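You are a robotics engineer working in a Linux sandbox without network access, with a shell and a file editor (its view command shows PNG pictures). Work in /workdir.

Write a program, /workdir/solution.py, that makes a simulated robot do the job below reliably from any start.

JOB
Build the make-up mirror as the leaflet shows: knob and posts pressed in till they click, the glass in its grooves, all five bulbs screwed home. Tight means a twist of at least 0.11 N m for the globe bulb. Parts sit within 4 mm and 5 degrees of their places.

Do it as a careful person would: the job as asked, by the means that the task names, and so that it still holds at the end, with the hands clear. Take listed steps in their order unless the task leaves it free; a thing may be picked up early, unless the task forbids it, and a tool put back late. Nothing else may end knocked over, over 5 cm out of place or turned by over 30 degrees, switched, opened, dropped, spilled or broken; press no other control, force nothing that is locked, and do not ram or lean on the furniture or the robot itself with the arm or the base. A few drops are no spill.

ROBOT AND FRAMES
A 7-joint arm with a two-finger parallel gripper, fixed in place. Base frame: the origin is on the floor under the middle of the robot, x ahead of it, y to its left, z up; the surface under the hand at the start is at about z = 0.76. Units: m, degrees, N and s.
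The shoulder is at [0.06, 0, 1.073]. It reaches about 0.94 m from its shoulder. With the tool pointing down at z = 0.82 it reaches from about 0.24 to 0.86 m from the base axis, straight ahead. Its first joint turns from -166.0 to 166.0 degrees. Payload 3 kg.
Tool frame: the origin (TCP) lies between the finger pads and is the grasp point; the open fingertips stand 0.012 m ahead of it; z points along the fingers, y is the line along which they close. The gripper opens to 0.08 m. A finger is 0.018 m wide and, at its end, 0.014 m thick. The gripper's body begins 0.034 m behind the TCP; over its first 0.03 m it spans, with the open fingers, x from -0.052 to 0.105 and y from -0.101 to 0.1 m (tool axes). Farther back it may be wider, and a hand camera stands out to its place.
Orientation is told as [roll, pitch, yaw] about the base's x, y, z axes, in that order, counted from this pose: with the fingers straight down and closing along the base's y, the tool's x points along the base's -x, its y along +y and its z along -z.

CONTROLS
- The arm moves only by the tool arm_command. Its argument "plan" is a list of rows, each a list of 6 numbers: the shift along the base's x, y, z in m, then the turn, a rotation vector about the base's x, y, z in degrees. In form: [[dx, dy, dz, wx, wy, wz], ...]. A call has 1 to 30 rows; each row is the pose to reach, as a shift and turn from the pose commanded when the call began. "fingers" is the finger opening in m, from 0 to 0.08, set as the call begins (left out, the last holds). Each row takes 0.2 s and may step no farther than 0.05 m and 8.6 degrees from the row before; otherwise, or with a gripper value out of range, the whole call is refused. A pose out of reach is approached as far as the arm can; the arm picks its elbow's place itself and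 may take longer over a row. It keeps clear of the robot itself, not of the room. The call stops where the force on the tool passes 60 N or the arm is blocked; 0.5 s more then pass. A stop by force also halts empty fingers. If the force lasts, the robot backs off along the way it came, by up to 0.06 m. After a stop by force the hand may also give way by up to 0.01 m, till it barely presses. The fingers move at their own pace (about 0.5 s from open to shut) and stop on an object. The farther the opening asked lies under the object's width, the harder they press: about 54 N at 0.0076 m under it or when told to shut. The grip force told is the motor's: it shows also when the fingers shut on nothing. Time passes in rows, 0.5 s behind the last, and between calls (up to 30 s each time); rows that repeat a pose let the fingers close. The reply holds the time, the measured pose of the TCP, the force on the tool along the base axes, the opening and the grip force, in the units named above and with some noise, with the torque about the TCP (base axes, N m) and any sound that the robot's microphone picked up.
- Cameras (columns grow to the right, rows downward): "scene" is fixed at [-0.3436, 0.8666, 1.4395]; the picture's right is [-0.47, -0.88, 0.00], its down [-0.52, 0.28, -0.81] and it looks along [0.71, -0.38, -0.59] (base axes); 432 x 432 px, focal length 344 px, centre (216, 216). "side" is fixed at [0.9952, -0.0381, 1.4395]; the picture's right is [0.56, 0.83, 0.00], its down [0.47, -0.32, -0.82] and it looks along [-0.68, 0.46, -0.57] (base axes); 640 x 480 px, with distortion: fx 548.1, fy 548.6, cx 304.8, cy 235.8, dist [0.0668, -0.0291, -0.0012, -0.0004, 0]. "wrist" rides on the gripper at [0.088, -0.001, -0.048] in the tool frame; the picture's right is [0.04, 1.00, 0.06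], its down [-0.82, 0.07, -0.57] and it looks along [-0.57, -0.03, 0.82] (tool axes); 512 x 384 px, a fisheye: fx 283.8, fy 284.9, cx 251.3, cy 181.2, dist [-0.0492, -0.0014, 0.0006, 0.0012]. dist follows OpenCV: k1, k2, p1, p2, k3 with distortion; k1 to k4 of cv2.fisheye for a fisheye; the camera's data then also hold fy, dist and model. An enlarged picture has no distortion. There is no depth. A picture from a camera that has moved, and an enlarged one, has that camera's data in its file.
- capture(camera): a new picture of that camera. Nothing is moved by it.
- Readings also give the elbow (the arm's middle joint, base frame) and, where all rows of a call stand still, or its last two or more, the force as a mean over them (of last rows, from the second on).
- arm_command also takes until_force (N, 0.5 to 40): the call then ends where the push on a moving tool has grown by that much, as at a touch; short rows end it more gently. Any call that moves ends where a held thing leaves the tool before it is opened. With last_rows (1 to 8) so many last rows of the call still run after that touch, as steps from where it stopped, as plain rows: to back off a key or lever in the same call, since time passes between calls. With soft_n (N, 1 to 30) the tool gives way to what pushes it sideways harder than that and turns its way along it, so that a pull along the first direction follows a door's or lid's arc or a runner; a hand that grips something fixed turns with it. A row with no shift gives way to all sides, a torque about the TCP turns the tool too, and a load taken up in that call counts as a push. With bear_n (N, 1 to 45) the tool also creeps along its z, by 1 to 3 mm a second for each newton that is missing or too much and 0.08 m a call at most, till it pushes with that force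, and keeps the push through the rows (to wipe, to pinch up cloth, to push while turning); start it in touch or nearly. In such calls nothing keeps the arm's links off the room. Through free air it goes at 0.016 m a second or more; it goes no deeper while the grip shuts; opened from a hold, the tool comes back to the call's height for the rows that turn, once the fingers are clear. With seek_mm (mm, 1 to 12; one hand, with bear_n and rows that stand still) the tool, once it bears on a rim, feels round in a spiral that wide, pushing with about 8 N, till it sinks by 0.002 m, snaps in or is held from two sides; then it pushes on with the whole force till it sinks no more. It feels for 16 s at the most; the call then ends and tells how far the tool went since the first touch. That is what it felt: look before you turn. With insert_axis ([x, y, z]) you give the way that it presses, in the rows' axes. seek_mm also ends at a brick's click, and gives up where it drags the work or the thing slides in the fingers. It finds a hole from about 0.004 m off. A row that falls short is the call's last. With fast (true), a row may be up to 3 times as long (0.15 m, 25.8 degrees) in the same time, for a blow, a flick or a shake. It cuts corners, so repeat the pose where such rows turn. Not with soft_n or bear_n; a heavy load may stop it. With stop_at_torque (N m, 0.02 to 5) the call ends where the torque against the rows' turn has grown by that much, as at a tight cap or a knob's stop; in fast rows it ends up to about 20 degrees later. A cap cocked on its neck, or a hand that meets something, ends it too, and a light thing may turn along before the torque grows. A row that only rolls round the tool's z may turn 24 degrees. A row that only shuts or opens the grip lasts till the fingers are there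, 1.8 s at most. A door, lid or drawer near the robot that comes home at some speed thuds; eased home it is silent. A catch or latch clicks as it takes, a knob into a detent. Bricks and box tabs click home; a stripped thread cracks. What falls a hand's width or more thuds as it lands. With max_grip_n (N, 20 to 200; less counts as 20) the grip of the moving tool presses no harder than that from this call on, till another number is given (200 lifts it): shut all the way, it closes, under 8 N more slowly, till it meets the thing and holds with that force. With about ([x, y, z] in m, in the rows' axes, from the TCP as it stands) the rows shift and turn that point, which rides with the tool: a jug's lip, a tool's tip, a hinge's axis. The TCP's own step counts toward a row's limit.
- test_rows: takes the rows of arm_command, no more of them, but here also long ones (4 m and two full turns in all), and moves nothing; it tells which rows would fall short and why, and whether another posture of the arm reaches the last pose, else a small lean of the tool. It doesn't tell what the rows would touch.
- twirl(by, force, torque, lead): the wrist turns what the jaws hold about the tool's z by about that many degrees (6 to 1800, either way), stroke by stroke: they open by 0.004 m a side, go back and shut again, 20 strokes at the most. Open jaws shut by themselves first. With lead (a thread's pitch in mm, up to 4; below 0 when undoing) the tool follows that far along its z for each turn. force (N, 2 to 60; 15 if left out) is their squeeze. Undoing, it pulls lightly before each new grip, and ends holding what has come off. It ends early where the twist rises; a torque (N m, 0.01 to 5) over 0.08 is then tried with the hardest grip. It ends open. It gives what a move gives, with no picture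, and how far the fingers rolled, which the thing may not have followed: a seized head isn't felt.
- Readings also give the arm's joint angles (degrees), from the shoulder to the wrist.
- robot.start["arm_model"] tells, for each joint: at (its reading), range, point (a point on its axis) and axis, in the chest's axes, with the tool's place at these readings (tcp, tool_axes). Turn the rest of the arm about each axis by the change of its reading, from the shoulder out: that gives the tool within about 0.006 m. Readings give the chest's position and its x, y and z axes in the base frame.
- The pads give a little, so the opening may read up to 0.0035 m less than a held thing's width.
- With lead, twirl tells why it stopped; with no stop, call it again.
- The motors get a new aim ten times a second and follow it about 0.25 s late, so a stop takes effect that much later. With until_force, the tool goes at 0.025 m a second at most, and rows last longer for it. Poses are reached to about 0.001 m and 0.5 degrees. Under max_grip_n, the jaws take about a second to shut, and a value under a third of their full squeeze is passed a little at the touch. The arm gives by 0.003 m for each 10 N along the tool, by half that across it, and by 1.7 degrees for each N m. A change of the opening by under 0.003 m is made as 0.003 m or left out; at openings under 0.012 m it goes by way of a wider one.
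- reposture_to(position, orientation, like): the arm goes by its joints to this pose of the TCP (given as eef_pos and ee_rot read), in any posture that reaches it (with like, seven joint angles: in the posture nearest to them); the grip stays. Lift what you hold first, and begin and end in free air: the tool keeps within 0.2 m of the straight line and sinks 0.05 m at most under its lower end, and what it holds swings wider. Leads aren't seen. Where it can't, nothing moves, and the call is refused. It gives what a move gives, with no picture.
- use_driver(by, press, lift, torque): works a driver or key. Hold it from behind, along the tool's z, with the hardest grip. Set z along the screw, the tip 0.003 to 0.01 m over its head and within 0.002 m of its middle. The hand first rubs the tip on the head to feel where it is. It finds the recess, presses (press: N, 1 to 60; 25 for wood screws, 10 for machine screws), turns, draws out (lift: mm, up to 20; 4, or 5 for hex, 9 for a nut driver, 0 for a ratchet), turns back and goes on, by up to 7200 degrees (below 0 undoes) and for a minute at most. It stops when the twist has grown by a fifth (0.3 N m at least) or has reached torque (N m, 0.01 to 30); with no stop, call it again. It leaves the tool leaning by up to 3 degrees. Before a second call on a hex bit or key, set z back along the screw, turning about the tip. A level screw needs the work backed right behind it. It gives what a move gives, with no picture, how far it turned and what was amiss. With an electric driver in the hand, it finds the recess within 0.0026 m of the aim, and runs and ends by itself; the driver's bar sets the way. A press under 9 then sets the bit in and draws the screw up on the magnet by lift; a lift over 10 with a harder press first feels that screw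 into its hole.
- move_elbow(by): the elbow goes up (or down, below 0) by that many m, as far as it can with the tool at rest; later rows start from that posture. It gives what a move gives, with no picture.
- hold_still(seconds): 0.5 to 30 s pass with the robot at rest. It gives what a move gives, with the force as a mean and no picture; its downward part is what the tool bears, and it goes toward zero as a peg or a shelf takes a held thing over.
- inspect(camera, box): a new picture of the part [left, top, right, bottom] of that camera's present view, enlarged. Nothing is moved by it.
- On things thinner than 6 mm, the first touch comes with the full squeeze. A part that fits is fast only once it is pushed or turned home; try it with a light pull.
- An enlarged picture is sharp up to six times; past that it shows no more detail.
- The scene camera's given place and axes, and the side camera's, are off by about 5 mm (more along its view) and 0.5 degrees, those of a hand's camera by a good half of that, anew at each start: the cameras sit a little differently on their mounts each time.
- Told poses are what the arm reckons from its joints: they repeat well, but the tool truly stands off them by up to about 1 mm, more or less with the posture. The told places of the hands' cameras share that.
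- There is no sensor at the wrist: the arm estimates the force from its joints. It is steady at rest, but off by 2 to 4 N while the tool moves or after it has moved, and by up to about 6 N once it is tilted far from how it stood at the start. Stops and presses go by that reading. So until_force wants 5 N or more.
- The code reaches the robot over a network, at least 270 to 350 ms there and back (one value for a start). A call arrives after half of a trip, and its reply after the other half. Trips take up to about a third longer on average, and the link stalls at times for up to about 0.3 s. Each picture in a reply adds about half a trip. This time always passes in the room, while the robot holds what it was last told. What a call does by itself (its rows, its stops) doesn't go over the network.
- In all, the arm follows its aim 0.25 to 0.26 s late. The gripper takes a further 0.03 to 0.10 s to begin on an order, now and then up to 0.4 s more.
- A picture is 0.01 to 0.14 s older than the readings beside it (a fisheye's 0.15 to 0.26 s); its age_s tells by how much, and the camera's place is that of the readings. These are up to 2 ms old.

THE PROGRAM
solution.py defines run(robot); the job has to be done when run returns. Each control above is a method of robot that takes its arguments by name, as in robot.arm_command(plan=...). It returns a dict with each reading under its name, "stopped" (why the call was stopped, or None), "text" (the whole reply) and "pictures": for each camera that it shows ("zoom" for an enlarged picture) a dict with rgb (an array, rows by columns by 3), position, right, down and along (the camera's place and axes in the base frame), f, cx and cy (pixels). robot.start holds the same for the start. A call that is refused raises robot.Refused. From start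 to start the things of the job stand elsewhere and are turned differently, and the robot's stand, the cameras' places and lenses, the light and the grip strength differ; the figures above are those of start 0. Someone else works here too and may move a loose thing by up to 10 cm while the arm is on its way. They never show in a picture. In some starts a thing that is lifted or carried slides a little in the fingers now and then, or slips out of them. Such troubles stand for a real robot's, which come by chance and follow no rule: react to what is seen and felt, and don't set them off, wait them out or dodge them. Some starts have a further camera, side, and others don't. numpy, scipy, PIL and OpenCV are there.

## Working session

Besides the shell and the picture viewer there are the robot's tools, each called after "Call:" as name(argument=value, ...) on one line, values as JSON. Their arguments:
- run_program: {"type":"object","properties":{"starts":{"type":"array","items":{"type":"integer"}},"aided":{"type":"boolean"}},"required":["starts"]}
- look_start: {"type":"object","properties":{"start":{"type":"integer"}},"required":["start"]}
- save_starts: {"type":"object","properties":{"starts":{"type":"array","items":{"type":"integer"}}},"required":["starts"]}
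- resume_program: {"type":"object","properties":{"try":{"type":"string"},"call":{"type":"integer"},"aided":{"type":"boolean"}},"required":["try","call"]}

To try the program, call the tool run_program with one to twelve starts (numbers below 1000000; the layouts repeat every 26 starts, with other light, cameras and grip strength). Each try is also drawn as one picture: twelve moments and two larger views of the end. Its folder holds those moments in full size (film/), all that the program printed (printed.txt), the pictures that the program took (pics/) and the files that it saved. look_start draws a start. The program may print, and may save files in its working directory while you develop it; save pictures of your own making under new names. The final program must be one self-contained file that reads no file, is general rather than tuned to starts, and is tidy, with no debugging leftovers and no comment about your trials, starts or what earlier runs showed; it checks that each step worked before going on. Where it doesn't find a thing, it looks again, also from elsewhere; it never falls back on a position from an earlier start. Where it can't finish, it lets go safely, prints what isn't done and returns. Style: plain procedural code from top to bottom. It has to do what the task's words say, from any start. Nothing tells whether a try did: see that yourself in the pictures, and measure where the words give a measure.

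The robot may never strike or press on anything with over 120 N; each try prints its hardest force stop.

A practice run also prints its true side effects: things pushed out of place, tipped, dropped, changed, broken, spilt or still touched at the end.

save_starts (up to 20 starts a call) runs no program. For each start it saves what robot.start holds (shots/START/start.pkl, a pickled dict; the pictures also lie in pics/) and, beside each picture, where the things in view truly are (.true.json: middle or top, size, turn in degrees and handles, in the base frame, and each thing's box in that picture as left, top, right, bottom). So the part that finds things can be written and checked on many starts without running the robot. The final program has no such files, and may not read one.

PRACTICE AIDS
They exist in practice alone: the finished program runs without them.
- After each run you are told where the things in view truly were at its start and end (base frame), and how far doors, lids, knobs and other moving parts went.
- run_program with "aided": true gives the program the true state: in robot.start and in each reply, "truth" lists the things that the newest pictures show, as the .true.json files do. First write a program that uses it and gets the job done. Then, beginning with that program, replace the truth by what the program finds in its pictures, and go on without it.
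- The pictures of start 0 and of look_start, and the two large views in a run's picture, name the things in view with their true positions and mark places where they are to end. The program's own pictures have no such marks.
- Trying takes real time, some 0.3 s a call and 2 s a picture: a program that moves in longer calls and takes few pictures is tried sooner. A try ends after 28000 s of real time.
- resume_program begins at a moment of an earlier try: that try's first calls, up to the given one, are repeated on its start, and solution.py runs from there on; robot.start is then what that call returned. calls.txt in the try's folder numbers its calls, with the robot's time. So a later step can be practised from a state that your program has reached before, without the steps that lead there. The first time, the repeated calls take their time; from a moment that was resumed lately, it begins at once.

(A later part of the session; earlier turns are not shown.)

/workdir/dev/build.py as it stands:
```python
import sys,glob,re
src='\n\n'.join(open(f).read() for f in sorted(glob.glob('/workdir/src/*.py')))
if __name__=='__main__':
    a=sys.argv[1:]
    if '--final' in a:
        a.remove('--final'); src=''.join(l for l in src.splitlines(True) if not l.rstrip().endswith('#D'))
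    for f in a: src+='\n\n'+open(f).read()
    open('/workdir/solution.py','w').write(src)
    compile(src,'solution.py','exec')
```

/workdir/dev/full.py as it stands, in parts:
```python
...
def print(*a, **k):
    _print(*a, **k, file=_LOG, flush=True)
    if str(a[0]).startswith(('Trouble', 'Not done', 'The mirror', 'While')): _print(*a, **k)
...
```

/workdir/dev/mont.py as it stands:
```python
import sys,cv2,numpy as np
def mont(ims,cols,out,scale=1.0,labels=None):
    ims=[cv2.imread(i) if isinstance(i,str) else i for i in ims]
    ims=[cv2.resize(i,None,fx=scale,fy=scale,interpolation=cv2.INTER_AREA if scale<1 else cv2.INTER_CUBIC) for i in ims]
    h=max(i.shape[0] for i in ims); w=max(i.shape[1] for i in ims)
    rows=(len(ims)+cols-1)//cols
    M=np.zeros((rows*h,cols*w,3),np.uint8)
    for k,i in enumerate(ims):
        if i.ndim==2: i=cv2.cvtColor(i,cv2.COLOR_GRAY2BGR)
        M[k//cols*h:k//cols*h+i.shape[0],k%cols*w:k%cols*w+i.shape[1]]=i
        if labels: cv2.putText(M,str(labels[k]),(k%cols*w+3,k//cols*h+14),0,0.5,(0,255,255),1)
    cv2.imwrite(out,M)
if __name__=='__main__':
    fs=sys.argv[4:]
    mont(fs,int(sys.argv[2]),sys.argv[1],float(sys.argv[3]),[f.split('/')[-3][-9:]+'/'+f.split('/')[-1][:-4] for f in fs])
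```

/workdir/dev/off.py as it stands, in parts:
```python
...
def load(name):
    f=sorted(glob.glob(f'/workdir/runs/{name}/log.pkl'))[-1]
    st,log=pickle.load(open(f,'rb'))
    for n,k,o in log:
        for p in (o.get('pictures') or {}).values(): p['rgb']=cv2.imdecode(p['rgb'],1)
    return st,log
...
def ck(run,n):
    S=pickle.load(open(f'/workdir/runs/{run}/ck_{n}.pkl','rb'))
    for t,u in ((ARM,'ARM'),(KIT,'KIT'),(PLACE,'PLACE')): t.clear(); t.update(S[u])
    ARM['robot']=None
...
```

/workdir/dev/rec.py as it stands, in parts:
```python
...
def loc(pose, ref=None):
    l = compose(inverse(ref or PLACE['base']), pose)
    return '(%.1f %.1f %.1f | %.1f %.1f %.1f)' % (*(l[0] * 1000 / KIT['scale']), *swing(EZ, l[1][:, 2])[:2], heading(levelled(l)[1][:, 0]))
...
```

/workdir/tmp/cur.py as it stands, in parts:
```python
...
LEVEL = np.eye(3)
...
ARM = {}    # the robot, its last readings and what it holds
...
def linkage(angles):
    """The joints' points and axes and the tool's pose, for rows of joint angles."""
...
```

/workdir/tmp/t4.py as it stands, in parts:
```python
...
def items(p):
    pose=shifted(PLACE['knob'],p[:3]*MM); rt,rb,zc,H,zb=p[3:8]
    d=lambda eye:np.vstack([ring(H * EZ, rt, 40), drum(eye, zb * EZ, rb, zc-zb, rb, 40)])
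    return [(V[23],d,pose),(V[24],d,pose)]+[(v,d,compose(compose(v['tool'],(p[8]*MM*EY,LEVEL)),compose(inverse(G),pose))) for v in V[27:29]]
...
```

```bash
cd /workdir && cut -c1-200 runs/030_start13/dev.txt | head -150
```

```text
   base 0.69 (np.float64(0.9892365575673191), array([ 1.41,  0.31,  0.62, -0.27, -0.36,  0.18]))
g0.70 /0.40 p0.66 p0.61 /0.25    calibrate 0.75 0.9905188776268709 [ 0.3   0.57  3.69 -0.   -0.26  0.17] [220.42 635.29 770.29]
g0.71 /0.41 r0.60 /0.49 p0.73 p0.65 /0.22 b0.80 b0.76 b0.74 b0.69 b0.68 /0.43 k0.77 /0.36 == survey: call 61, t 128, real 568
   grasp knob 5.1 (-170.8 -147.0 15.5 | -0.0 -0.0 -165.0)
   locate knob (-170.6 -147.4 -0.4 | -0.0 -0.0 0.0) change (0.1 -0.3 0.1 | 0.0 0.0 -0.0) 0.75
   grasp knob 5.1 (-170.6 -147.4 15.6 | -0.0 -0.0 -165.0)
   locate knob (-170.6 -147.3 -0.2 | -0.0 -0.0 0.0) change (0.1 0.1 0.2 | -0.0 0.0 -0.0) 0.81
   gripped 23.4 of 24.3 off [-0.34 -0.15 -0.08] [-0.1 -0.1  2.9]
== knob held: call 78, t 196, real 672
   seat: base (0.2 -0.2 -0.0 | -0.0 0.0 -0.1) 0.85
   in hand knob (0.3 -0.1 -0.3 | -0.0 0.2 -0.0) 0.87 truth-est [-0.4  0.   0.3] tilt 0/0
   lowered knob (0.1 -0.5 8.7 | 0.3 -0.2 -0.2) [0.9 0.9 2.3] 
   on the rim at 8.7
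   lowered knob (-0.5 -0.4 0.6 | 0.2 0.1 -0.1) [0.4 0.8 3.1] 
   pressed [-0.1  0.5 -1.5] [-1.3 -5.5 24.5] snap
   offset knob (-0.4 0.3 0.7 | -0.1 -0.2 -0.0) 0.77 truth-est [-0.4  1.7 -0.5] tilt 0/0
== knob fast: call 100, t 230, real 719
   grasp post 2 1.3 (-175.3 32.1 140.9 | -0.0 -0.0 179.7)
   locate post 2 (-175.9 31.4 -0.1 | -0.3 0.4 -0.0) change (-0.5 -0.7 0.0 | -0.3 0.4 0.3) 0.92
   grasp post 2 1.3 (-175.0 32.0 140.9 | -0.3 0.4 180.0)
   locate post 2 (-176.0 31.3 -0.5 | -0.2 0.2 0.1) change (-0.1 -0.1 -0.4 | 0.1 -0.1 0.1) 0.84
   gripped 22.5 of 22.7 off [-0.49 -0.15 -0.15] [-0.2 -0.3  3.2]
== post 2 held: call 113, t 274, real 781
   seat: base (-1.0 1.3 -0.3 | -0.0 -0.0 -0.0) 0.82
   in hand post 2 (0.5 -0.4 0.2 | 0.0 -0.1 -0.0) 0.85 truth-est [-0.4 -0.2  0.5] tilt 0/0
   lowered post 2 (-0.3 0.0 0.7 | 0.1 -0.1 0.1) [-0.9 -0.3  2.3] 
   pressed [ 0.1  0.3 -1.5] [-1.3 -2.9 19.1] snap
   offset post 2 (-0.7 0.3 -0.4 | 0.1 -0.0 0.0) 0.83 truth-est [-0.4 -0.4  0.4] tilt 0/0
== post 2 fast: call 138, t 309, real 832
   grasp post 1 1.2 (175.7 31.7 140.9 | -0.0 -0.0 -179.3)
   locate post 1 (174.7 31.0 -0.0 | -0.2 0.2 90.4) change (-0.7 1.0 0.1 | 0.2 0.2 -0.3) 0.93
   grasp post 1 1.2 (175.3 31.4 141.0 | -0.2 0.2 -179.6)
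   locate post 1 (174.7 31.0 -0.6 | -0.1 0.1 90.3) change (-0.0 0.0 -0.6 | -0.1 -0.1 -0.1) 0.70
   gripped 18.5 of 18.8 off [0.35 0.07 0.01] [-1.   0.   3.3]
   setting aside glass (-260.4 -93.0 -0.6 | -0.0 -0.0 92.6) to (-272.9 -87.6 0.0 | -0.0 -0.0 0.1)
   grasp glass 1.6 (-260.0 -102.0 108.4 | -0.0 -0.0 92.6)
   locate glass (-260.5 -93.5 -0.7 | -0.0 0.0 92.5) change (-0.4 0.1 -0.1 | 0.0 -0.0 -0.0) 0.89
   grasp glass 1.6 (-260.9 -84.5 108.3 | -0.0 0.0 -87.5)
   locate glass (-260.6 -93.4 -1.0 | -0.0 0.0 92.5) change (0.1 0.1 -0.3 | 0.0 -0.0 -0.0) 0.80
   gripped 3.6 of 3.8 off [ 0.34 -0.08  0.31] [-1.6  0.5  1.8]
   clips (-0.3 -0.5 0.0 | 0.0 0.0 0.5) 0.56
   in hand glass (0.3 -0.9 -0.4 | -0.2 0.2 0.0) 0.90 truth-est [-0.1  0.4  1.6] tilt 0/1
   on the rim at 19.7
   lowered glass (0.7 -0.1 -1.5 | 0.2 0.3 -0.2) [ 1.  -0.4  3.1] 
   locate glass (-272.7 -87.0 -1.4 | 0.3 0.3 0.2) change (-0.1 1.1 0.1 | 0.1 0.0 -0.2) 0.89
== glass aside: call 194, t 435, real 1035
   grasp post 1 1.2 (175.0 31.0 140.5 | 0.0 0.1 -179.7)
   locate post 1 (174.9 30.9 0.1 | -0.3 0.3 90.3) change (-0.2 -0.2 0.6 | 0.1 0.3 -0.0) 0.92
   grasp post 1 1.2 (175.5 31.5 141.1 | -0.3 0.3 -179.7)
   locate post 1 (175.0 30.9 -0.3 | -0.2 0.1 90.3) change (0.1 -0.1 -0.4 | -0.1 -0.1 -0.0) 0.74
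   gripped 18.5 of 18.8 off [-0.02 -0.02  0.02] [-1.4 -0.4  3.9]
   rocking [ 15.76 -15.35  -0.06]
   in hand post 1 (1.5 1.9 -3.3 | 0.8 -0.6 -0.0) 0.78 truth-est [ 1.3 -0.6  0.3] tilt 1/1
   grasp post 1 1.2 (175.1 32.5 146.7 | 1.0 1.1 -179.4)
   locate post 1 (174.2 34.3 5.9 | 0.5 0.6 90.9) change (-0.6 -1.7 0.3 | -0.5 0.5 0.2) 0.91
   grasp post 1 1.2 (175.5 33.1 146.9 | 0.5 0.6 -179.1)
   locate post 1 (174.3 34.5 5.6 | 0.7 0.4 90.9) change (0.2 -0.2 -0.3 | -0.2 -0.2 0.0) 0.72
   gripped 18.5 of 18.8 off [-0.42  0.22  0.41] [-0.7 -0.8  3.6]
   rocking [-15.91  15.19   0.14]
   in hand post 1 (2.7 -5.3 -1.6 | -1.8 -1.2 0.3) 0.57 truth-est [ 2.8  2.4 -0.6] tilt 16/19
== post 1 held: call 234, t 567, real 1315
Trouble: the arm was stopped on its way
== TROUBLE: call 235, t 574, real 1329
   mirror (0.3 -32.9 0.0 | -0.0 0.0 -5.0) 0.65
g0.50 /0.28 r0.61 /0.50 p0.31 p0.30 p0.26 p0.26 p0.23 p0.23 p0.22 p0.22 p0.22 p0.22 p0.21 p0.21 p0.21 p0.20 p0.20 p0.19 p0.19 p0.19 p0.18 p0.18 p0.18 p0.17 p0.16 p0.15 p0.14 b0.80 b0.75 b0.74 b0.71 b0
== TROUBLE: call 282, t 648, real 1497
   mirror (-0.1 0.1 0.0 | -0.0 0.0 0.0) 0.64
g0.48 /0.31 r0.63 /0.52 p0.35 p0.29 p0.26 p0.25 p0.25 p0.24 p0.23 p0.23 p0.23 p0.22 p0.20 p0.19 p0.18 p0.18 p0.18 p0.17 p0.17 p0.17 p0.17 p0.17 p0.16 p0.16 p0.16 p0.15 p0.14 p0.14 p0.13 p0.11 b0.78 b0
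Trouble: no post is to be seen
== TROUBLE: call 330, t 753, real 1654
   mirror (-0.0 -0.0 0.0 | -0.0 0.0 0.0) 0.62
g0.46 /0.32 r0.61 /0.50 p0.36 p0.29 p0.26 p0.26 p0.25 p0.25 p0.24 p0.23 p0.23 p0.22 p0.22 p0.22 p0.21 p0.20 p0.19 p0.19 p0.18 p0.18 p0.17 p0.16 p0.16 p0.15 p0.15 p0.12 p0.10 b0.79 b0.77 b0.74 b0.72 b0
Trouble: no post is to be seen
== TROUBLE: call 381, t 863, real 1888
   mirror (0.2 -0.1 0.0 | -0.0 0.0 -0.0) 0.62
g0.48 /0.28 r0.59 /0.49 p0.35 p0.30 p0.26 p0.26 p0.26 p0.25 p0.22 p0.22 p0.22 p0.22 p0.20 p0.20 p0.19 p0.19 p0.18 p0.17 p0.17 p0.16 p0.16 p0.12 b0.80 b0.77 b0.72 b0.68 b0.68 /0.42 == survey: call 432,
Trouble: no post is to be seen
== TROUBLE: call 432, t 973, real 2203
   mirror (-0.0 -0.0 0.0 | -0.0 0.0 0.0) 0.63
g0.49 /0.28 r0.62 /0.51 p0.29 p0.28 p0.26 p0.26 p0.25 p0.25 p0.24 p0.24 p0.24 p0.24 p0.24 p0.21 p0.21 p0.20 p0.20 p0.20 p0.19 p0.19 p0.17 p0.17 p0.16 p0.16 p0.16 p0.15 p0.13 p0.13 b0.79 b0.79 b0.71 b0
Trouble: no post is to be seen
== TROUBLE: call 481, t 1079, real 2370
Not done: post 1, glass, rail, bulb 1, bulb 2, bulb 3, bulb 4, bulb 5
== end: call 489, t 1129, real 2398
```

```bash
cd /workdir && cut -c1-200 runs/030_start15/dev.txt | sed -n 1,24p; python - <<'EOF'
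import pickle,numpy as np
np.set_printoptions(precision=1,suppress=True,linewidth=200)
st,log=pickle.load(open('/workdir/runs/030_start15/log.pkl','rb'))
for i in range(86,103):
    n,k,o=log[i]
    if 'eef_pos' in o: print(i+1,n,{a:b for a,b in k.items() if a!='plan'},len(k.get('plan',[])),np.array(k['plan'][-1][:3])*1000 if 'plan' in k else '',np.array(o['eef_pos'])*1000,o.get('ft_force'),o.get('heard'),str(o['stopped'])[:60])
EOF
grep -h "pressed" runs/030_*/dev.txt | cut -c1-90
```

```text
   base 0.67 (np.float64(0.9749877550811175), array([ 0.21, -0.8 , -1.02,  0.05,  0.09, -0.16]))
g0.73 /0.30 p0.69 p0.67 /0.21    calibrate 0.74 0.9766283178777518 [-1.08  0.79 -1.59  0.18  0.21 -0.18] [256.73 507.6  774.4 ]
g0.70 /0.30 r0.63 /0.52 p0.70 p0.67 /0.18 b0.80 b0.78 b0.71 b0.69 b0.64 /0.35 k0.78 /0.34 == survey: call 68, t 132, real 502
   grasp knob 5.6 (-88.8 -164.9 15.4 | -0.0 -0.0 104.1)
   locate knob (-89.1 -164.8 -0.4 | -0.0 -0.0 -0.9) change (-0.3 0.1 0.2 | -0.0 0.0 0.0) 0.77
   grasp knob 5.5 (-89.1 -164.8 15.6 | -0.0 -0.0 104.1)
   locate knob (-88.8 -164.9 0.2 | -0.0 -0.0 -0.9) change (0.4 -0.2 0.6 | 0.0 0.0 0.0) 0.85
   gripped 22.4 of 24.0 off [ 0.37 -0.19  0.22] [ 0.7 -0.4  1.3]
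== knob held: call 80, t 188, real 585
   seat: base (-0.1 -0.1 -0.0 | -0.0 0.0 0.1) 0.84
   in hand knob (0.4 0.4 -0.2 | 0.1 0.0 -0.0) 0.92 truth-est [-0.1 -0.5  0.7] tilt 0/0
   lowered knob (-0.5 -0.0 0.9 | -0.2 -0.2 -0.0) [ 0.2 -1.2  1.7] 
   pressed [ 0.1  0.4 -4.3] [-0.8 -1.7  7.2] 
   seat: base (-0.0 0.7 -0.2 | -0.0 0.0 -0.1) 0.79
   offset knob (-0.3 -0.7 1.4 | 0.2 -0.1 -0.0) 0.82 truth-est [ 0.5 -0.4  0.2] tilt 0/0
   pressed [ 0.1  0.  -1.5] [ -2.2 -12.3  44.2] snap
   offset knob (0.0 -0.2 0.1 | 0.1 -0.1 0.0) 0.79 truth-est [-0.1 -0.5  0.5] tilt 0/0
== knob fast: call 119, t 246, real 672
   grasp post 2 1.2 (-175.0 31.4 141.1 | -0.0 -0.0 90.9)
   locate post 2 (-175.8 32.3 0.3 | 0.1 0.1 0.3) change (-0.8 0.9 0.2 | 0.2 0.1 -0.7) 0.90
   grasp post 2 1.2 (-175.5 31.9 141.2 | 0.1 0.1 90.3)
   locate post 2 (-175.7 32.2 0.8 | 0.3 0.3 0.3) change (0.1 -0.1 0.6 | 0.1 0.1 0.1) 0.72
   gripped 18.5 of 18.6 off [-0.15 -0.65  0.12] [1.4 0.1 1.2]
== post 2 held: call 133, t 281, real 734
88 arm_command {} 1 [-0.5 -0.2 -4.8] [237.9 485.2 844.7] [0.4, -0.3, 0.5] None None
89 arm_command {'until_force': 6} 4 [ -0.1  -0.1 -12. ] [237.6 484.9 832.8] [-0.4, 0.0, -0.5] None None
90 arm_command {'until_force': 6} 5 [ 0.  -0.1 -8. ] [237.5 485.  825. ] [1.2, 0.9, 0.6] None None
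91 arm_command {'until_force': 6} 7 [  0.    0.  -12.5] [237.2 485.1 819.4] [0.2, -1.2, 1.7] None stopped in row 5: the force on the tool changed by as much a
92 arm_command {} 3 [ 0.  0. -3.] [237.4 485.4 819.3] [0.1, -1.1, 7.5] None None
93 arm_command {} 3 [-0.2 -0.3 -3. ] [237.5 485.5 819.3] [-0.6, -3.3, 14.5] None None
94 arm_command {} 3 [-0.3 -0.4 -3. ] [237.5 485.5 819.2] [0.9, -3.6, 20.6] None None
95 arm_command {} 3 [-0.3 -0.4 -3. ] [237.6 485.5 819.2] [-0.6, -5.4, 27.4] None None
96 arm_command {} 3 [-0.4 -0.4 -3. ] [237.6 485.6 819.1] [-1.1, -6.3, 34.2] None None
97 arm_command {} 3 [-0.4 -0.5 -3. ] [237.6 485.6 818.1] [1.4, -7.2, 38.5] None None
98 arm_command {} 3 [-0.4 -0.5 -3. ] [237.3 485.5 815.1] [-0.8, -1.7, 7.2] None stopped in row 2: the force on the tool passed its limit at 
99 arm_command {} 2 [0. 0. 0.] [237.4 485.8 815.1] [-0.2, -0.1, 4.2] None None
100 arm_command {'fingers': 0.0356, 'max_grip_n': 200} 1 [0. 0. 0.] [237.3 485.6 815. ] [-0.1, 0.3, 0.2] None None
101 arm_command {} 6 [-0.1  0.6 45. ] [237.1 486.2 859.7] [0.8, -1.0, -0.9] None None
102 arm_command {} 3 [-43.2  15.6  47.3] [193.8 501.7 907.1] [0.8, 0.5, 1.5] None None
   pressed [ 0.2  0.3 -1.3] [-2.9 -5.  22.9] snap
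   pressed [-0.2  0.  -1.1] [-0.9 -1.7 17.9] snap
   pressed [ 0.4  0.  -1. ] [ 0.3 -0.4 18.1] snap
   pressed [0.2 0.2 0.1] [ 0.2 -5.  18.5] 
   pressed [0. 0. 0.] [0.6 1.2 3.4] snap
   pressed [-0.5  0.  -1.2] [-1.2 -3.6 26.4] snap
   pressed [ 0.2 -0.5 -1.3] [-0.6 -4.2 43. ] snap
   pressed [0.2 0.3 0. ] [-1.5 -5.7 17.6] 
   pressed [ 0.   0.1 -0.9] [-3.1 -8.4 21.8] snap
   pressed [ 0.5  0.4 -1.5] [ 0.  -3.6 27.3] snap
   pressed [ 0.6 -0.2 -1. ] [-0.4 -1.7 14.2] snap
   pressed [0.1 0.2 0. ] [-1.4 -6.6 20.7] 
   pressed [-0.1  0.5 -1.5] [-1.3 -5.5 24.5] snap
   pressed [ 0.1  0.3 -1.5] [-1.3 -2.9 19.1] snap
   pressed [-0.5  0.6 -1.1] [-3.2 -4.1 15.7] snap
   pressed [0. 0. 0.] [-1.5 -0.2 -0.1] snap
   pressed [-0.1  0.  -0.7] [-2.2 -2.4  8.6] snap
   pressed [0.1 0.4 0. ] [-2.1 -1.7 20. ] 
   pressed [ 0.1  0.4 -4.3] [-0.8 -1.7  7.2] 
   pressed [ 0.1  0.  -1.5] [ -2.2 -12.3  44.2] snap
   pressed [ 0.2  0.  -1. ] [ 0.8 -2.7 31.4] snap
   pressed [ 0.   0.4 -1.2] [ 0.2  0.2 27.4] snap
   pressed [0.2 0.3 0.1] [-1.2 -2.5 18.2] 
   pressed [ 0.3  0.8 -4.8] [ 0.2 -4.3 25.2] snap
   pressed [-0.2 -0.7 -1.1] [-0.3 -6.3 14.4] snap
   pressed [ 0.4 -0.3 -1.2] [-0.5 -2.1  9.9] snap
   pressed [0.1 0.2 0. ] [-2.8 -2.8 15.9] 
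   pressed [ 0.   0.8 -1.8] [-2.3 -2.5 35.2] snap
   pressed [0. 0. 0.] [-1.5 -0.9 -1.6] snap
   pressed [-0.6  0.  -1.4] [-1.9 -3.2 11.1] snap
   pressed [0.2 0.4 0. ] [-2.3 -1.1 18.2] 
   pressed [ 0.4  0.6 -3.5] [-3.7  0.2 53.2] 
   pressed [ 0.1  0.5 -1.3] [-5.5 -1.6 38.6] snap
   pressed [ 0.3  0.4 -1.2] [-2.8 -1.3 31.5] snap
   pressed [-0.2  0.1 -1.5] [-3.3  0.8 25.3] snap
   pressed [0.2 0.2 0. ] [-2.1 -1.5 17. ] 
   pressed [ 0.1  0.3 -1.3] [-2.4 -7.4 25.4] snap
   pressed [-0.6  0.3 -1.1] [-0.3 -1.6  7.5] snap
   pressed [ 0.5  0.1 -1.1] [-2.4 -5.  16.9] snap
   pressed [ 0.3  0.4 -0.2] [-1.6 -4.5 17.6] 
```

```bash
cd /workdir && grep -n "==\|Trouble\|setting" runs/030_start16/dev.txt | cut -c1-150 | head -60; n=$(grep -n "Trouble" runs/030_start16/dev.txt | head -1 | cut -d: -f1); sed -n "$((n-10)),$((n+50))p" runs/030_start16/dev.txt | cut -c1-200
```

```text
3:g0.62 /0.27 r0.53 /0.43 p0.64 p0.59 /0.20 b0.72 b0.72 b0.67 b0.59 b0.55 /0.35 k0.70 /0.16 == survey: call 70, t 139, real 529
9:== knob held: call 84, t 199, real 1148
15:== knob fast: call 106, t 232, real 1192
21:== post 2 held: call 118, t 287, real 1631
27:== post 2 fast: call 137, t 311, real 1676
33:== post 1 held: call 151, t 371, real 2016
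39:== post 1 fast: call 170, t 395, real 2061
40:   setting aside bulb 1 (179.3 -48.5 40.8 | 0.6 -0.3 50.7) to (-150.8 -142.2 17.0 | 65.4 -27.7 50.7)
51:== bulb 1 aside: call 198, t 508, real 2592
57:== glass held: call 211, t 554, real 2646
63:== glass fast: call 242, t 601, real 2718
69:== rail held: call 256, t 650, real 2767
76:== rail fast: call 280, t 683, real 2814
82:== bulb 1 held: call 296, t 730, real 2861
89:== bulb 1 in socket: call 319, t 772, real 2904
102:== bulb 1 fast: call 347, t 906, real 3054
108:== bulb 2 held: call 363, t 950, real 3096
115:== bulb 2 in socket: call 387, t 993, real 3136
128:== bulb 2 fast: call 415, t 1129, real 3277
131:Trouble: the arm was stopped on its way
132:== TROUBLE: call 420, t 1155, real 3302
134:Trouble: the arm was stopped on its way
135:== TROUBLE: call 424, t 1173, real 3323
137:b0.66 b0.58 b0.55 /0.32 == survey: call 473, t 1245, real 3395
142:Trouble: the fingers met something beside the bulb
143:== TROUBLE: call 485, t 1297, real 3437
148:Trouble: the fingers met something beside the bulb
149:== TROUBLE: call 496, t 1328, real 3470
151:b0.72 b0.55 b0.53 /0.35 == survey: call 545, t 1404, real 3543
156:Trouble: the fingers met something beside the bulb
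157:== TROUBLE: call 557, t 1458, real 3583
163:== bulb 4 held: call 570, t 1496, real 3619
170:== bulb 4 in socket: call 594, t 1539, real 3660
184:== bulb 4 fast: call 623, t 1679, real 3804
190:== bulb 3 held: call 637, t 1723, real 3842
197:== bulb 3 in socket: call 665, t 1776, real 3890
210:== bulb 3 fast: call 693, t 1911, real 4032
211:Trouble: there is no room to grip the bulb
212:== TROUBLE: call 693, t 1911, real 4049
213:Trouble: there is no room to grip the bulb
214:== TROUBLE: call 695, t 1933, real 4076
216:b0.54 /0.31 == survey: call 744, t 2023, real 4150
217:Trouble: there is no room to grip the bulb
218:== TROUBLE: call 744, t 2023, real 4167
219:Trouble: there is no room to grip the bulb
220:== TROUBLE: call 746, t 2057, real 4198
222:b0.56 /0.32 == survey: call 796, t 2150, real 4274
223:Trouble: there is no room to grip the bulb
224:== TROUBLE: call 796, t 2150, real 4291
225:Trouble: there is no room to grip the bulb
226:== TROUBLE: call 798, t 2184, real 4324
228:== end: call 806, t 2219, real 4342
   twirl 108 0.06 z 979.3 [-2.2  0.6 -0.4] None 108.0 7.1 w 52 t 1073 rail -49 rel 35 off [  0.   0. -14.]
   twirl 108 0.06 z 978.8 [-0.8 -2.  -0.7] None 108.0 7.4 w 52 t 1087 rail -49 rel -73 off [ -0.  -0. -15.]
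   twirl 108 0.06 z 978.5 [ 0.  -1.7 -0.8]  to the torque asked for 64.0 -23.9 w 52 t 1108 rail -49 rel -140 off [  1.  -0. -15.]
   twirl 6 0.135 z 978.5 [ 0.3 -2.  -0.5] None 6.0 -18.3 w 52 t 1113 rail -49 rel -146 off [  1.  -0. -15.]
   twirl 6 0.135 z 978.6 [ 0.8 -1.1  0.4]  to the torque asked for 0.0 -13.4 w 52 t 1126 rail -49 rel -147 off [  0.  -0. -15.]
   rail (-0.4 0.2 0.1 | -0.0 0.0 0.1) 0.92
   offset bulb 2 (0.5 -0.1 0.6 | 0.2 0.6 -0.0) 0.81 truth-est [ 0.3  0.2 -0.5] tilt 0/1
== bulb 2 fast: call 415, t 1129, real 3277
   grasp bulb 4 5.7 (401.7 161.6 13.0 | -19.6 3.8 79.2)
   travel: share 0.60 ends 30.0 15.2, 4 stops
Trouble: the arm was stopped on its way
== TROUBLE: call 420, t 1155, real 3302
   grasp bulb 4 5.7 (401.7 161.6 13.0 | -19.6 3.8 79.2)
Trouble: the arm was stopped on its way
== TROUBLE: call 424, t 1173, real 3323
   mirror (-0.4 -0.2 0.0 | -0.0 -0.0 -0.2) 0.40
b0.66 b0.58 b0.55 /0.32 == survey: call 473, t 1245, real 3395
   grasp bulb 5 5.4 (401.6 162.9 13.3 | -19.6 3.9 78.8)
   locate bulb 5 (401.5 162.6 11.9 | -71.6 12.3 81.2) change (-1.1 0.0 1.1 | -1.3 2.6 0.1) 0.84
   grasp bulb 5 5.2 (401.5 162.6 11.9 | -19.7 3.4 80.2)
   locate bulb 5 (401.2 162.5 11.4 | -69.9 12.5 80.7) change (0.5 0.3 -0.3 | 0.3 -1.6 -0.3) 0.84
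Trouble: the fingers met something beside the bulb
== TROUBLE: call 485, t 1297, real 3437
   grasp bulb 5 5.2 (401.2 162.5 11.4 | -19.7 3.5 79.9)
   locate bulb 5 (401.6 162.4 11.7 | -71.5 12.3 81.2) change (-0.4 -0.4 0.1 | -0.3 1.5 0.3) 0.84
   grasp bulb 5 5.2 (401.6 162.4 11.7 | -19.7 3.4 80.3)
   locate bulb 5 (401.6 162.3 11.5 | -71.3 12.7 80.8) change (0.3 -0.0 -0.1 | 0.3 -0.1 -0.2) 0.86
Trouble: the fingers met something beside the bulb
== TROUBLE: call 496, t 1328, real 3470
   mirror (0.0 0.1 0.0 | -0.0 0.0 0.0) 0.42
b0.72 b0.55 b0.53 /0.35 == survey: call 545, t 1404, real 3543
   grasp bulb 4 5.9 (402.2 163.0 12.4 | -19.6 3.9 78.7)
   locate bulb 4 (401.6 162.6 11.4 | -71.7 12.3 79.0) change (-1.5 0.5 1.1 | -1.5 2.5 0.6) 0.84
   grasp bulb 4 5.8 (401.6 162.6 11.4 | -18.8 6.7 70.3)
   locate bulb 4 (401.5 161.7 11.1 | -70.0 12.8 78.3) change (0.0 -0.0 -0.9 | 0.7 -1.5 -0.2) 0.81
Trouble: the fingers met something beside the bulb
== TROUBLE: call 557, t 1458, real 3583
   grasp bulb 4 5.8 (401.5 161.7 11.1 | -9.4 3.5 69.6)
   locate bulb 4 (401.3 161.6 12.0 | -71.3 12.4 78.6) change (-0.9 0.2 0.2 | -0.5 1.1 -0.0) 0.75
   grasp bulb 4 5.5 (401.3 161.6 12.0 | -18.8 6.8 70.1)
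   locate bulb 4 (401.3 161.7 11.8 | -71.4 12.6 78.8) change (0.3 0.0 0.0 | 0.1 0.1 0.3) 0.83
   gripped 33.6 of 34.8 off [-0.24 -0.18 -0.38] [ 0.1 -0.6  0.1]
== bulb 4 held: call 570, t 1496, real 3619
   seat: rail (1.1 0.0 0.2 | -0.0 -0.0 0.1) 0.87
   in hand bulb 4 (0.9 -0.2 0.1 | 0.2 -2.1 -0.0) 0.84 truth-est [-0.6 -1.2 -0.5] tilt 1/2
   rail (-0.1 0.1 0.0 | 0.0 -0.0 0.1) 0.78
   felt (0, 0) (0.3 0.2 0.3 | -0.0 -0.2 -0.1) [0.  0.4 1.6]
   seat: rail (0.1 -0.4 0.1 | -0.0 -0.0 -0.1) 0.89
   offset bulb 4 (0.3 0.5 0.3 | -1.0 0.8 0.0) 0.92 truth-est [ 0.   0.2 -0.3] tilt 0/1
== bulb 4 in socket: call 594, t 1539, real 3660
   twirl 108 0.06 z 983.1 [ 0.6  0.2 -0.3] None 108.0 -3.7 w 52 t 1547 rail -49 rel -145 off [ -1.   0. -14.]
   twirl 108 0.06 z 982.8 [-0.5 -1.1  0.6] None 108.0 -1.0 w 52 t 1561 rail -49 rel 107 off [ -0.   0. -15.]
   twirl 108 0.06 z 981.6 [ 0.3 -0.5  0.2] None 108.0 0.7 w 52 t 1575 rail -49 rel -1 off [ -0.   0. -14.]
   twirl 108 0.06 z 981.0 [ 0.9 -1.9  0.7] None 108.0 0.8 w 52 t 1589 rail -49 rel -109 off [  0.   1. -14.]
   twirl 108 0.06 z 980.0 [-0.8  1.1 -0.4] None 108.0 2.0 w 52 t 1603 rail -49 rel 143 off [  1.  -0. -14.]
   twirl 108 0.06 z 979.4 [-1.2 -1.   0.2] None 108.0 2.3 w 52 t 1618 rail -49 rel 34 off [  0.   1. -14.]
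   twirl 108 0.06 z 978.8 [-1.2 -1.9 -0.6] None 108.0 2.1 w 52 t 1632 rail -49 rel -73 off [  0.   0. -15.]
   twirl 108 0.06 z 978.3 [-0.2 -1.  -0.1]  to the torque asked for 64.0 -39.8 w 52 t 1653 rail -49 rel -136 off [  1.   0. -14.]
   twirl 6 0.135 z 978.3 [-0.9 -0.8 -0.9] None 6.0 -34.2 w 52 t 1659 rail -49 rel -142 off [  1.   0. -14.]
   twirl 6 0.135 z 978.3 [-2.  -0.3 -1. ] None 6.0 -28.3 w 52 t 1664 rail -49 rel -147 off [  1.  -1. -14.]
   twirl 6 0.135 z 978.3 [ 0.5  0.  -0.1]  to the torque asked for 0.0 -24.2 w 52 t 1677 rail -49 rel -147 off [  1.  -0. -14.]
```

```bash
cd /workdir && cat > dev/calls.py <<'EOF'
import pickle,sys,numpy as np
np.set_printoptions(precision=1,suppress=True,linewidth=220)
st,log=pickle.load(open('/workdir/runs/%s/log.pkl'%sys.argv[1],'rb'))
log=[l for l in log if 'refused' not in l[2]]
for r in sys.argv[2:]:
    a,b=map(int,r.split('-'))
    for i in range(a-1,b):
        n,k,o=log[i]
        if 'eef_pos' in o: print(i+1,n[:9],{a:b for a,b in k.items() if a not in('plan','position','orientation','like')} or '',len(k.get('plan',[])),np.array(k['plan'][-1])*[1e3,1e3,1e3,1,1,1] if 'plan' in k else '','->',np.array(o['eef_pos'])*1000,o['ee_rot'],'F',o.get('ft_force'),'J',np.round(o['joint angles']).astype(int),o.get('heard') or '',str(o['stopped'] or '')[:70],'OUT' if 'out of reach' in o['text'] else '')
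EOF
python dev/calls.py 030_start16 416-424 478-485 563-568
```

```text
416 arm_comma {'fingers': 0.08, 'max_grip_n': 200} 1 [0. 0. 0. 0. 0. 0.] -> [ 216.4  633.  1048.5] [0.1, -0.2, 98.8] F [-0.9, -1.1, -2.4] J [ 49  22  31  96 -12  65 -15]   
417 arm_comma  6 [  0.    0.  148.6   0.    0.    0. ] -> [ 215.4  632.9 1197.6] [0.1, -0.2, 98.8] F [-0.5, -0.7, 0.1] J [ 51  20  32  76 -10  86 -17]   
418 reposture  0  -> [ 215.2  633.  1197.3] [0.1, -0.2, 98.8] F [-0.4, -0.5, 0.4] J [ 62  18  18  76  -5  86 -20]   
419 reposture  0  -> [ 215.6  633.  1197.6] [0.1, -0.2, 98.8] F [0.0, 0.2, 0.6] J [ 74  18   2  76   0  86 -22]   
420 arm_comma  18 [ 399.5 -252.7   -0.2  -20.    -2.6   -3.6] -> [ 575.7  392.9 1199.8] [0.3, 18.3, 95.9] F [0.2, 1.0, -1.9] J [ 48  28  -9  61 -11 102 -57]  stopped in row 17: the arm was blocked; the commanded pose is now the  
421 hold_stil {'seconds': 1} 0  -> [ 575.6  392.8 1200. ] [0.3, 18.3, 95.9] F [0.3, 1.1, -1.7] J [ 48  27  -9  61 -11 102 -57]   
422 arm_comma {'fingers': 0.08, 'max_grip_n': 200} 1 [0. 0. 0. 0. 0. 0.] -> [ 575.6  392.8 1200. ] [0.3, 18.3, 95.9] F [0.2, 1.1, -1.7] J [ 48  27  -9  61 -11 102 -57]   
423 arm_comma {'fingers': 0.08, 'max_grip_n': 200} 1 [0. 0. 0. 0. 0. 0.] -> [ 575.6  392.8 1200. ] [0.3, 18.3, 95.9] F [0.3, 1.1, -1.8] J [ 48  27  -9  61 -11 102 -57]   
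424 arm_comma  13 [  56.2   -1.2 -318.1   -1.7   -0.1  -25.6] -> [ 574.3  385.4 1156.1] [0.1, 18.2, 92.3] F [-0.3, 0.3, -1.2] J [ 48  24  -9  72 -11  95 -53]  stopped in row 5: the arm was blocked; the commanded pose is now the m 
478 arm_comma  2 [ 21.6  12.4 -39.9  -0.    0.    0. ] -> [680.3 380.  877.6] [0.0, 20.0, 69.5] F [-0.3, 0.2, -0.8] J [ 38  59  -7  53  -6  84 -34]   
480 arm_comma {'fingers': 0.04435308594900227, 'max_grip_n': 200} 1 [0. 0. 0. 0. 0. 0.] -> [680.2 379.9 877.5] [-0.1, 20.0, 69.5] F [-0.5, 0.4, -0.7] J [ 38  59  -7  54  -6  84 -34]   
481 arm_comma  8 [-37.2   0.8 -70.4   0.    0.  -38.5] -> [642.7 380.9 807.3] [-0.1, 19.9, 31.0] F [-0.9, 1.0, -0.8] J [37 60 -7 62  6 78 -1]   
482 reposture  0  -> [642.4 381.3 807.2] [-0.2, 19.9, 31.0] F [-1.2, -0.1, 0.4] J [33 59  0 62  1 78  2]   
484 arm_comma {'until_force': 6} 4 [ -4.6  -2.6 -14.8   0.    0.1  -0. ] -> [638.2 378.  792.3] [-0.1, 19.9, 31.0] F [-0.3, -0.1, -0.8] J [33 59  0 65  1 76  2]   
485 arm_comma {'until_force': 6} 7 [ -7.3  -4.3 -23.5   0.    0.    0. ] -> [633.6 375.8 778.6] [-0.2, 19.9, 31.0] F [-2.1, -0.3, 1.0] J [33 60  0 66  0 74  2]  stopped in row 7: the force on the tool changed by as much as was aske 
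564 arm_comma {'fingers': 0.044750421946346444, 'max_grip_n': 200} 1 [0. 0. 0. 0. 0. 0.] -> [625.4 371.2 885.8] [0.0, 10.0, 60.4] F [1.2, -1.3, -0.2] J [ 35  39   0  87  -5  63 -24]   
565 arm_comma  8 [ 17.8   7.1 -78.7  -6.7   7.7 -39.4] -> [643.1 378.4 807. ] [0.3, 19.9, 21.1] F [-1.3, -1.4, -0.7] J [34 59 -3 64  7 77  8]   
567 arm_comma {'until_force': 6} 4 [ -4.7  -1.8 -14.4  -0.1  -0.   -0. ] -> [638.2 376.4 793.1] [0.3, 19.9, 21.1] F [-2.7, -1.9, -1.3] J [34 59 -3 66  7 75  8]   
568 arm_comma {'until_force': 6} 7 [ -7.9  -3.  -23.6  -0.1  -0.   -0. ] -> [630.2 373.5 768.9] [0.3, 19.9, 21.1] F [0.1, -0.5, 0.3] J [34 59 -3 69  7 72  8]   
```

```bash
cd /workdir && ls runs/030_start16/film runs/030_start16/pics | head -30; python - <<'EOF'
import pickle
st,log=pickle.load(open('/workdir/runs/030_start16/log.pkl','rb'))
print(log[419][2]['text'])
print(log[423][2]['text'])
seen={}
for n,k,o in log:
    for t in o.get('truth') or []: seen.setdefault(t['name'],t)
for t in seen.values(): print({k:v for k,v in t.items() if k!='box'})
EOF
```

```text
runs/030_start16/film:
00_0s.png
01_28s.png
02_109s.png
03_191s.png
04_295s.png
05_529s.png
06_737s.png
07_1147s.png
08_1343s.png
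09_1594s.png
10_1967s.png
11_2219s.png

runs/030_start16/pics:
000_scene.json
000_scene.png
000_side.json
000_side.png
000_wrist.json
000_wrist.png
001_scene.json
001_scene.png
002_wrist.json
002_wrist.png
003_side.json
003_side.png
011_wrist.json
011_wrist.png
013_wrist.json
time_s: 1150.2
eef_pos: [0.2156, 0.633, 1.1976]
ee_rot: [0.1, -0.2, 98.8]
ft_force: [0.0, 0.2, 0.6]
ft_torque: [-0.1, -0.08, 0.12]
width: 0.0795
finger_force: 0.1
joint angles: [74.5, 17.6, 2.0, 76.5, -0.4, 85.8, -22.3]
elbow: [0.1039, 0.1691, 1.3489]
chest position: [-0.0, -0.0001, 1.0729]
chest axes: [[1.0, 0.0, 0.0], [0.0, 1.0, 0.0], [0.0, 0.0, 1.0]]
time_s: 1169.5
eef_pos: [0.5756, 0.3928, 1.2]
ee_rot: [0.3, 18.3, 95.9]
ft_force: [0.3, 1.1, -1.8]
mean force: [0.25, 1.13, -1.83]
ft_torque: [-0.2, 0.1, 0.2]
width: 0.0795
finger_force: 0.1
joint angles: [48.3, 27.4, -9.1, 60.8, -11.0, 102.5, -57.4]
elbow: [0.215, 0.154, 1.316]
joints allow a turn about the tool's z of: [180.0, -160.0]
chest position: [-0.0, -0.0001, 1.0729]
chest axes: [[1.0, 0.0, 0.0], [0.0, 1.0, 0.0], [0.0, 0.0, 1.0]]
hardest press of base, trunk or arm so far: 46 N
stops so far: 1
{'name': 'mirror base', 'centre': [0.237, 0.574, 0.778], 'size': [0.252, 0.105, 0.041], 'yaw': -49.0, 'tilt': 0, 'foot_top_z': [0.757, 0.798]}
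{'name': 'mirror glass', 'centre': [-0.013, 0.729, 0.819], 'size': [0.174, 0.004, 0.123], 'yaw': -49.0, 'tilt': 0, 'foot_top_z': [0.757, 0.88]}
{'name': 'bulb rail', 'centre': [0.298, 0.28, 0.776], 'size': [0.267, 0.041, 0.037], 'yaw': -49.0, 'tilt': 0, 'foot_top_z': [0.757, 0.794]}
{'name': 'dimmer knob', 'centre': [-0.004, 0.591, 0.766], 'size': [0.025, 0.024, 0.018], 'yaw': -31.0, 'tilt': 0, 'foot_top_z': [0.757, 0.776]}
{'name': 'grooved post', 'centre': [0.145, 0.732, 0.837], 'size': [0.019, 0.023, 0.159], 'yaw': 131.0, 'tilt': 0, 'foot_top_z': [0.757, 0.916]}
{'name': 'globe bulb', 'centre': [0.425, 0.237, 0.776], 'size': [0.035, 0.035, 0.056], 'yaw': -96.0, 'tilt': 95, 'foot_top_z': [0.755, 0.796]}
{'name': 'teal work board', 'centre': [0.2, 0.542, 0.766], 'size': [0.794, 0.31, 0.029], 'yaw': -49.0, 'tilt': 0, 'foot_top_z': [0.751, 0.781]}
{'name': 'face wash tube cap', 'centre': [0.551, 0.246, 0.785], 'size': [0.053, 0.053, 0.025], 'yaw': 129.0, 'tilt': 79, 'foot_top_z': [0.757, 0.814]}
{'name': 'face wash tube', 'centre': [0.618, 0.3, 0.769], 'size': [0.072, 0.053, 0.176], 'yaw': 129.0, 'tilt': 79, 'foot_top_z': [0.726, 0.812]}
{'name': 'nail polish cap', 'centre': [0.182, 1.02, 0.794], 'size': [0.015, 0.014, 0.066], 'yaw': -9.0, 'tilt': 0, 'foot_top_z': [0.761, 0.826]}
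{'name': 'make-up mirror leaflet', 'centre': [0.432, 0.728, 1.044], 'size': [0.42, 0.193, 0.265], 'yaw': -46.0, 'tilt': 0, 'foot_top_z': [0.911, 1.177]}
{'name': 'checked cloth', 'centre': [-0.041, 1.047, 0.755], 'corners': [[-0.034, 1.189, 0.757], [-0.189, 1.049, 0.754], [-0.045, 0.895, 0.755], [0.11, 1.031, 0.755]], 'top_z': 0.762, 'own_corners': [[-0.045, 0.895, 0.755], [0.11, 1.031, 0.755], [-0.034, 1.189, 0.757], [-0.189, 1.049, 0.754]], 'lies_open': 0.98}
{'name': 'nail polish bottle', 'centre': [0.182, 1.02, 0.773], 'size': [0.023, 0.023, 0.043], 'yaw': -9.0, 'tilt': 0, 'foot_top_z': [0.751, 0.795]}
{'name': 'remover pad', 'centre': [0.244, 0.627, 0.758], 'corners': [[0.223, 0.642, 0.758], [0.229, 0.605, 0.758], [0.266, 0.612, 0.758], [0.26, 0.648, 0.758]], 'top_z': 0.758, 'own_corners': [[0.26, 0.648, 0.758], [0.223, 0.642, 0.758], [0.229, 0.605, 0.758], [0.266, 0.612, 0.758]], 'lies_open': 1.0}
{'name': 'upper vanity chest drawer', 'centre': [0.435, 0.731, 0.857], 'handles': [[0.359, 0.658, 0.867]], 'moves': 'slides', 'axis': [-0.72, -0.69, 0.0], 'now': 0.0, 'shut_open': [0.0, 0.15]}
{'name': 'swing mirror', 'centre': [0.517, 0.809, 1.091], 'handles': [[0.517, 0.809, 1.216]], 'moves': 'turns', 'axis': [-0.69, 0.72, 0.0], 'pivot': [0.517, 0.809, 1.091], 'now': 0.0, 'shut_open': [-15.0, 18.0]}
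{'name': 'lower vanity chest drawer', 'centre': [0.435, 0.731, 0.786], 'handles': [[0.359, 0.658, 0.796]], 'moves': 'slides', 'axis': [-0.72, -0.69, 0.0], 'now': 0.0, 'shut_open': [0.0, 0.15]}
{'name': 'hand cream tube cap', 'centre': [0.454, 0.71, 0.787], 'size': [0.032, 0.032, 0.024], 'yaw': 44.0, 'tilt': 85, 'foot_top_z': [0.767, 0.807]}
{'name': 'comb', 'centre': [0.377, 0.786, 0.772], 'size': [0.129, 0.04, 0.004], 'yaw': 134.0, 'tilt': 0, 'foot_top_z': [0.77, 0.774]}
{'name': 'vanity chest', 'centre': [0.456, 0.751, 0.936], 'size': [0.214, 0.352, 0.37], 'yaw': 44.0, 'tilt': 0, 'foot_top_z': [0.751, 1.121]}
{'name': 'hand cream tube', 'centre': [0.49, 0.671, 0.782], 'size': [0.043, 0.032, 0.108], 'yaw': 44.0, 'tilt': 85, 'foot_top_z': [0.758, 0.807]}
{'name': 'tumbler', 'centre': [0.815, 0.469, 0.798], 'size': [0.079, 0.077, 0.094], 'yaw': 45.0, 'tilt': 0, 'foot_top_z': [0.751, 0.845]}
{'name': 'trinket dish', 'centre': [0.724, 0.555, 0.763], 'size': [0.102, 0.102, 0.023], 'yaw': 73.0, 'tilt': 0, 'foot_top_z': [0.751, 0.774]}
{'name': 'lipstick stand', 'centre': [0.636, 0.645, 0.766], 'size': [0.032, 0.099, 0.028], 'yaw': 116.0, 'tilt': 0, 'foot_top_z': [0.751, 0.78]}
```

View /workdir/runs/030_start16/film.png

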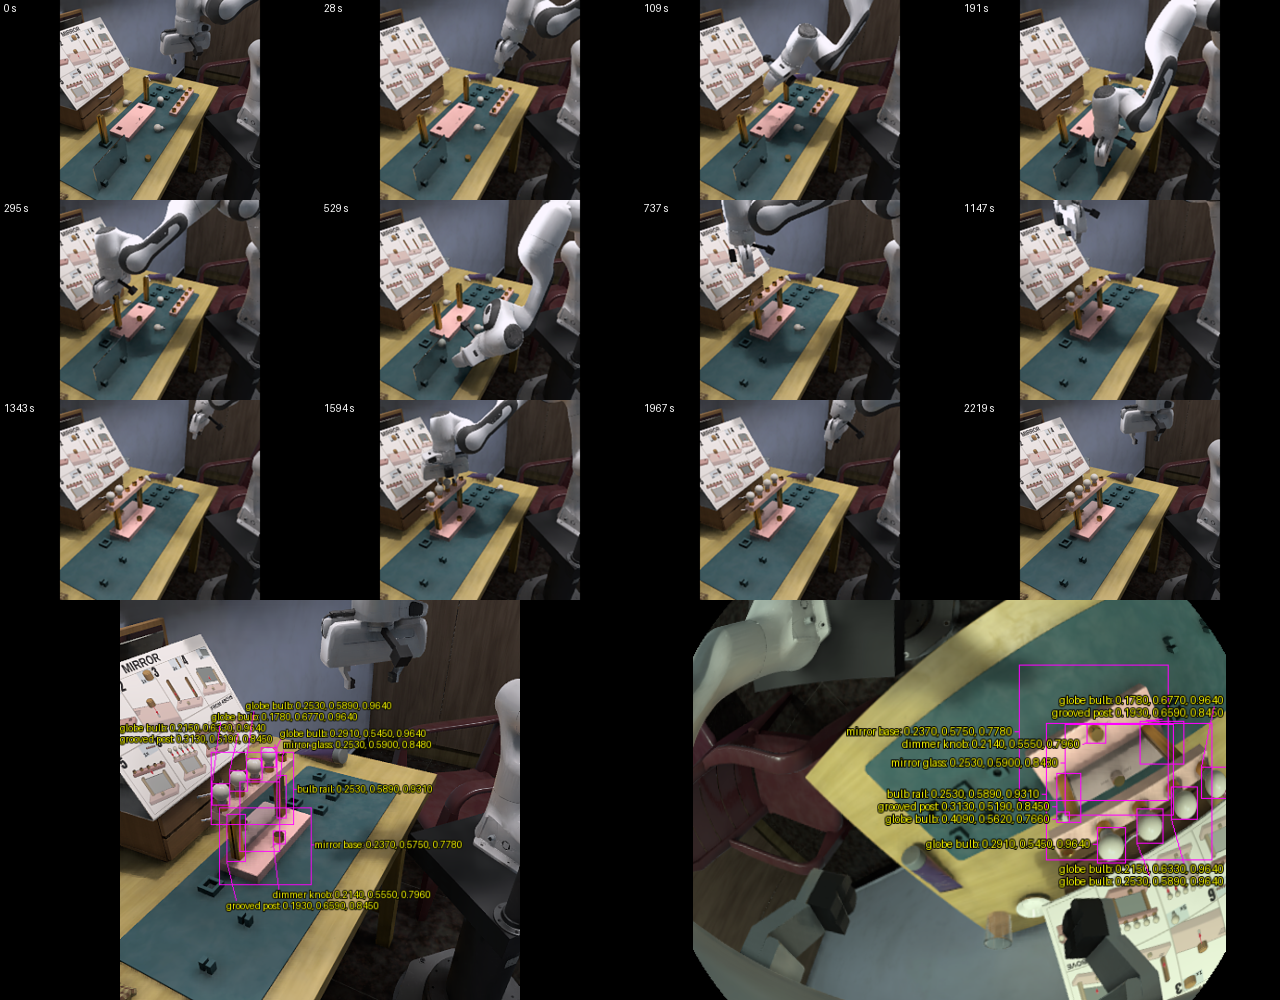

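```bash
cd /workdir && cat > tmp/t30.py <<'EOF'
exec(open('/workdir/dev/off.py').read())
import re
for d in sorted(glob.glob('/workdir/runs/0[23][07]_start*')):
    st_,log=pickle.load(open(d+'/log.pkl','rb')); last=None; out=[]
    for i,(n,k,o) in enumerate(log):
        m=re.search(r'hardest press of base, trunk or arm so far: (\d+)',o.get('text',''))
        if m and m[1]!=last: last=m[1]; out.append((i+1,last,o['eef_pos']))
    print(d[-12:],out,[ (c,np.round(p['position'],2)) for c,p in st_['pictures'].items() if c!='wrist'])
ck('030_start16',420)
J,S,t,T=linkage(ARM['joints'][None]); print(J[0],t)
print(loc((J[0,5],LEVEL)),loc((J[0,3],LEVEL)),loc((t[0],LEVEL)))
ck('030_start16',424)
J,S,t,T=linkage(ARM['joints'][None]); print(J[0],t)
EOF
python tmp/t30.py; python dev/mont.py tmp/m.png 3 1 runs/030_start16/pics/000_scene.png runs/030_start16/pics/000_side.png runs/030_start16/pics/000_wrist.png
```

```text
s/020_start5 [] []
s/027_start1 [] [('scene', array([-0.59,  0.68,  1.71])), ('side', array([ 0.56, -0.1 ,  1.68]))]
/027_start10 [] [('scene', array([-0.55,  0.79,  1.79])), ('side', array([ 0.26, -0.59,  1.79]))]
/027_start11 [] [('scene', array([-0.16,  0.74,  1.69])), ('side', array([-0.7 ,  0.69,  2.28]))]
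/027_start12 [] [('scene', array([-0.29,  0.87,  1.66])), ('side', array([-0.82,  0.81,  2.26]))]
/027_start14 [] [('scene', array([ 0.47, -0.11,  1.6 ])), ('side', array([ 0.65, -0.71,  2.02]))]
/027_start18 [] [('scene', array([-0.14,  0.84,  1.57])), ('side', array([-0.89,  0.75,  1.96]))]
s/027_start4 [] [('scene', array([ 0.36, -0.62,  1.5 ])), ('side', array([0.48, 0.74, 1.49]))]
s/027_start5 [] [('scene', array([ 0.45, -0.19,  1.5 ])), ('side', array([-0.99,  0.74,  1.95]))]
s/027_start6 [] [('scene', array([ 0.62, -0.25,  1.51])), ('side', array([ 0.82, -0.8 ,  1.98]))]
s/027_start7 [] [('scene', array([ 0.53, -0.12,  1.58])), ('side', array([-0.19,  0.92,  1.58]))]
s/027_start8 [] [('scene', array([ 0.47, -0.54,  1.82])), ('side', array([ 0.57, -1.49,  2.01]))]
s/027_start9 [] [('scene', array([ 0.66, -0.11,  1.59])), ('side', array([-0.28,  0.47,  1.59]))]
s/030_start1 [] [('scene', array([-0.59,  0.68,  1.71])), ('side', array([ 0.56, -0.1 ,  1.68]))]
/030_start10 [] [('scene', array([-0.55,  0.79,  1.79])), ('side', array([ 0.26, -0.59,  1.79]))]
/030_start11 [] [('scene', array([-0.16,  0.74,  1.69])), ('side', array([-0.7 ,  0.69,  2.28]))]
/030_start13 [] [('scene', array([ 0.56, -0.09,  1.46])), ('side', array([-1.08,  0.86,  1.9 ]))]
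/030_start14 [] [('scene', array([ 0.47, -0.11,  1.6 ])), ('side', array([ 0.65, -0.71,  2.02]))]
/030_start15 [] [('scene', array([-0.27,  0.48,  1.64])), ('side', array([-0.75,  0.55,  2.22]))]
/030_start16 [(421, '46', [0.5757, 0.3929, 1.1998]), (425, '47', [0.5743, 0.3854, 1.1561])] [('scene', array([-0.56,  0.77,  1.43])), ('side', array([ 0.46, -0.16,  1.56]))]
/030_start17 [] [('scene', array([-0.76,  0.75,  1.6 ])), ('side', array([ 1.17, -0.04,  1.59]))]
s/030_start8 [] [('scene', array([ 0.47, -0.54,  1.82])), ('side', array([ 0.57, -1.49,  2.01]))]
s/030_start9 [] [('scene', array([ 0.66, -0.11,  1.59])), ('side', array([-0.28,  0.47,  1.59]))]
[[0.06 0.   1.07]
 [0.06 0.   1.07]
 [0.16 0.11 1.35]
 [0.21 0.15 1.32]
 [0.5  0.41 1.41]
 [0.5  0.41 1.41]
 [0.57 0.42 1.29]] [[0.58 0.39 1.2 ]]
(294.7 85.8 639.8 | 0.0 -0.0 49.0) (296.6 -286.9 546.4 | 0.0 -0.0 49.0) (352.0 132.6 432.7 | 0.0 -0.0 49.0)
[[0.06 0.   1.07]
 [0.06 0.   1.07]
 [0.15 0.1  1.36]
 [0.21 0.14 1.33]
 [0.5  0.4  1.37]
 [0.5  0.4  1.37]
 [0.57 0.42 1.25]] [[0.57 0.39 1.16]]
```

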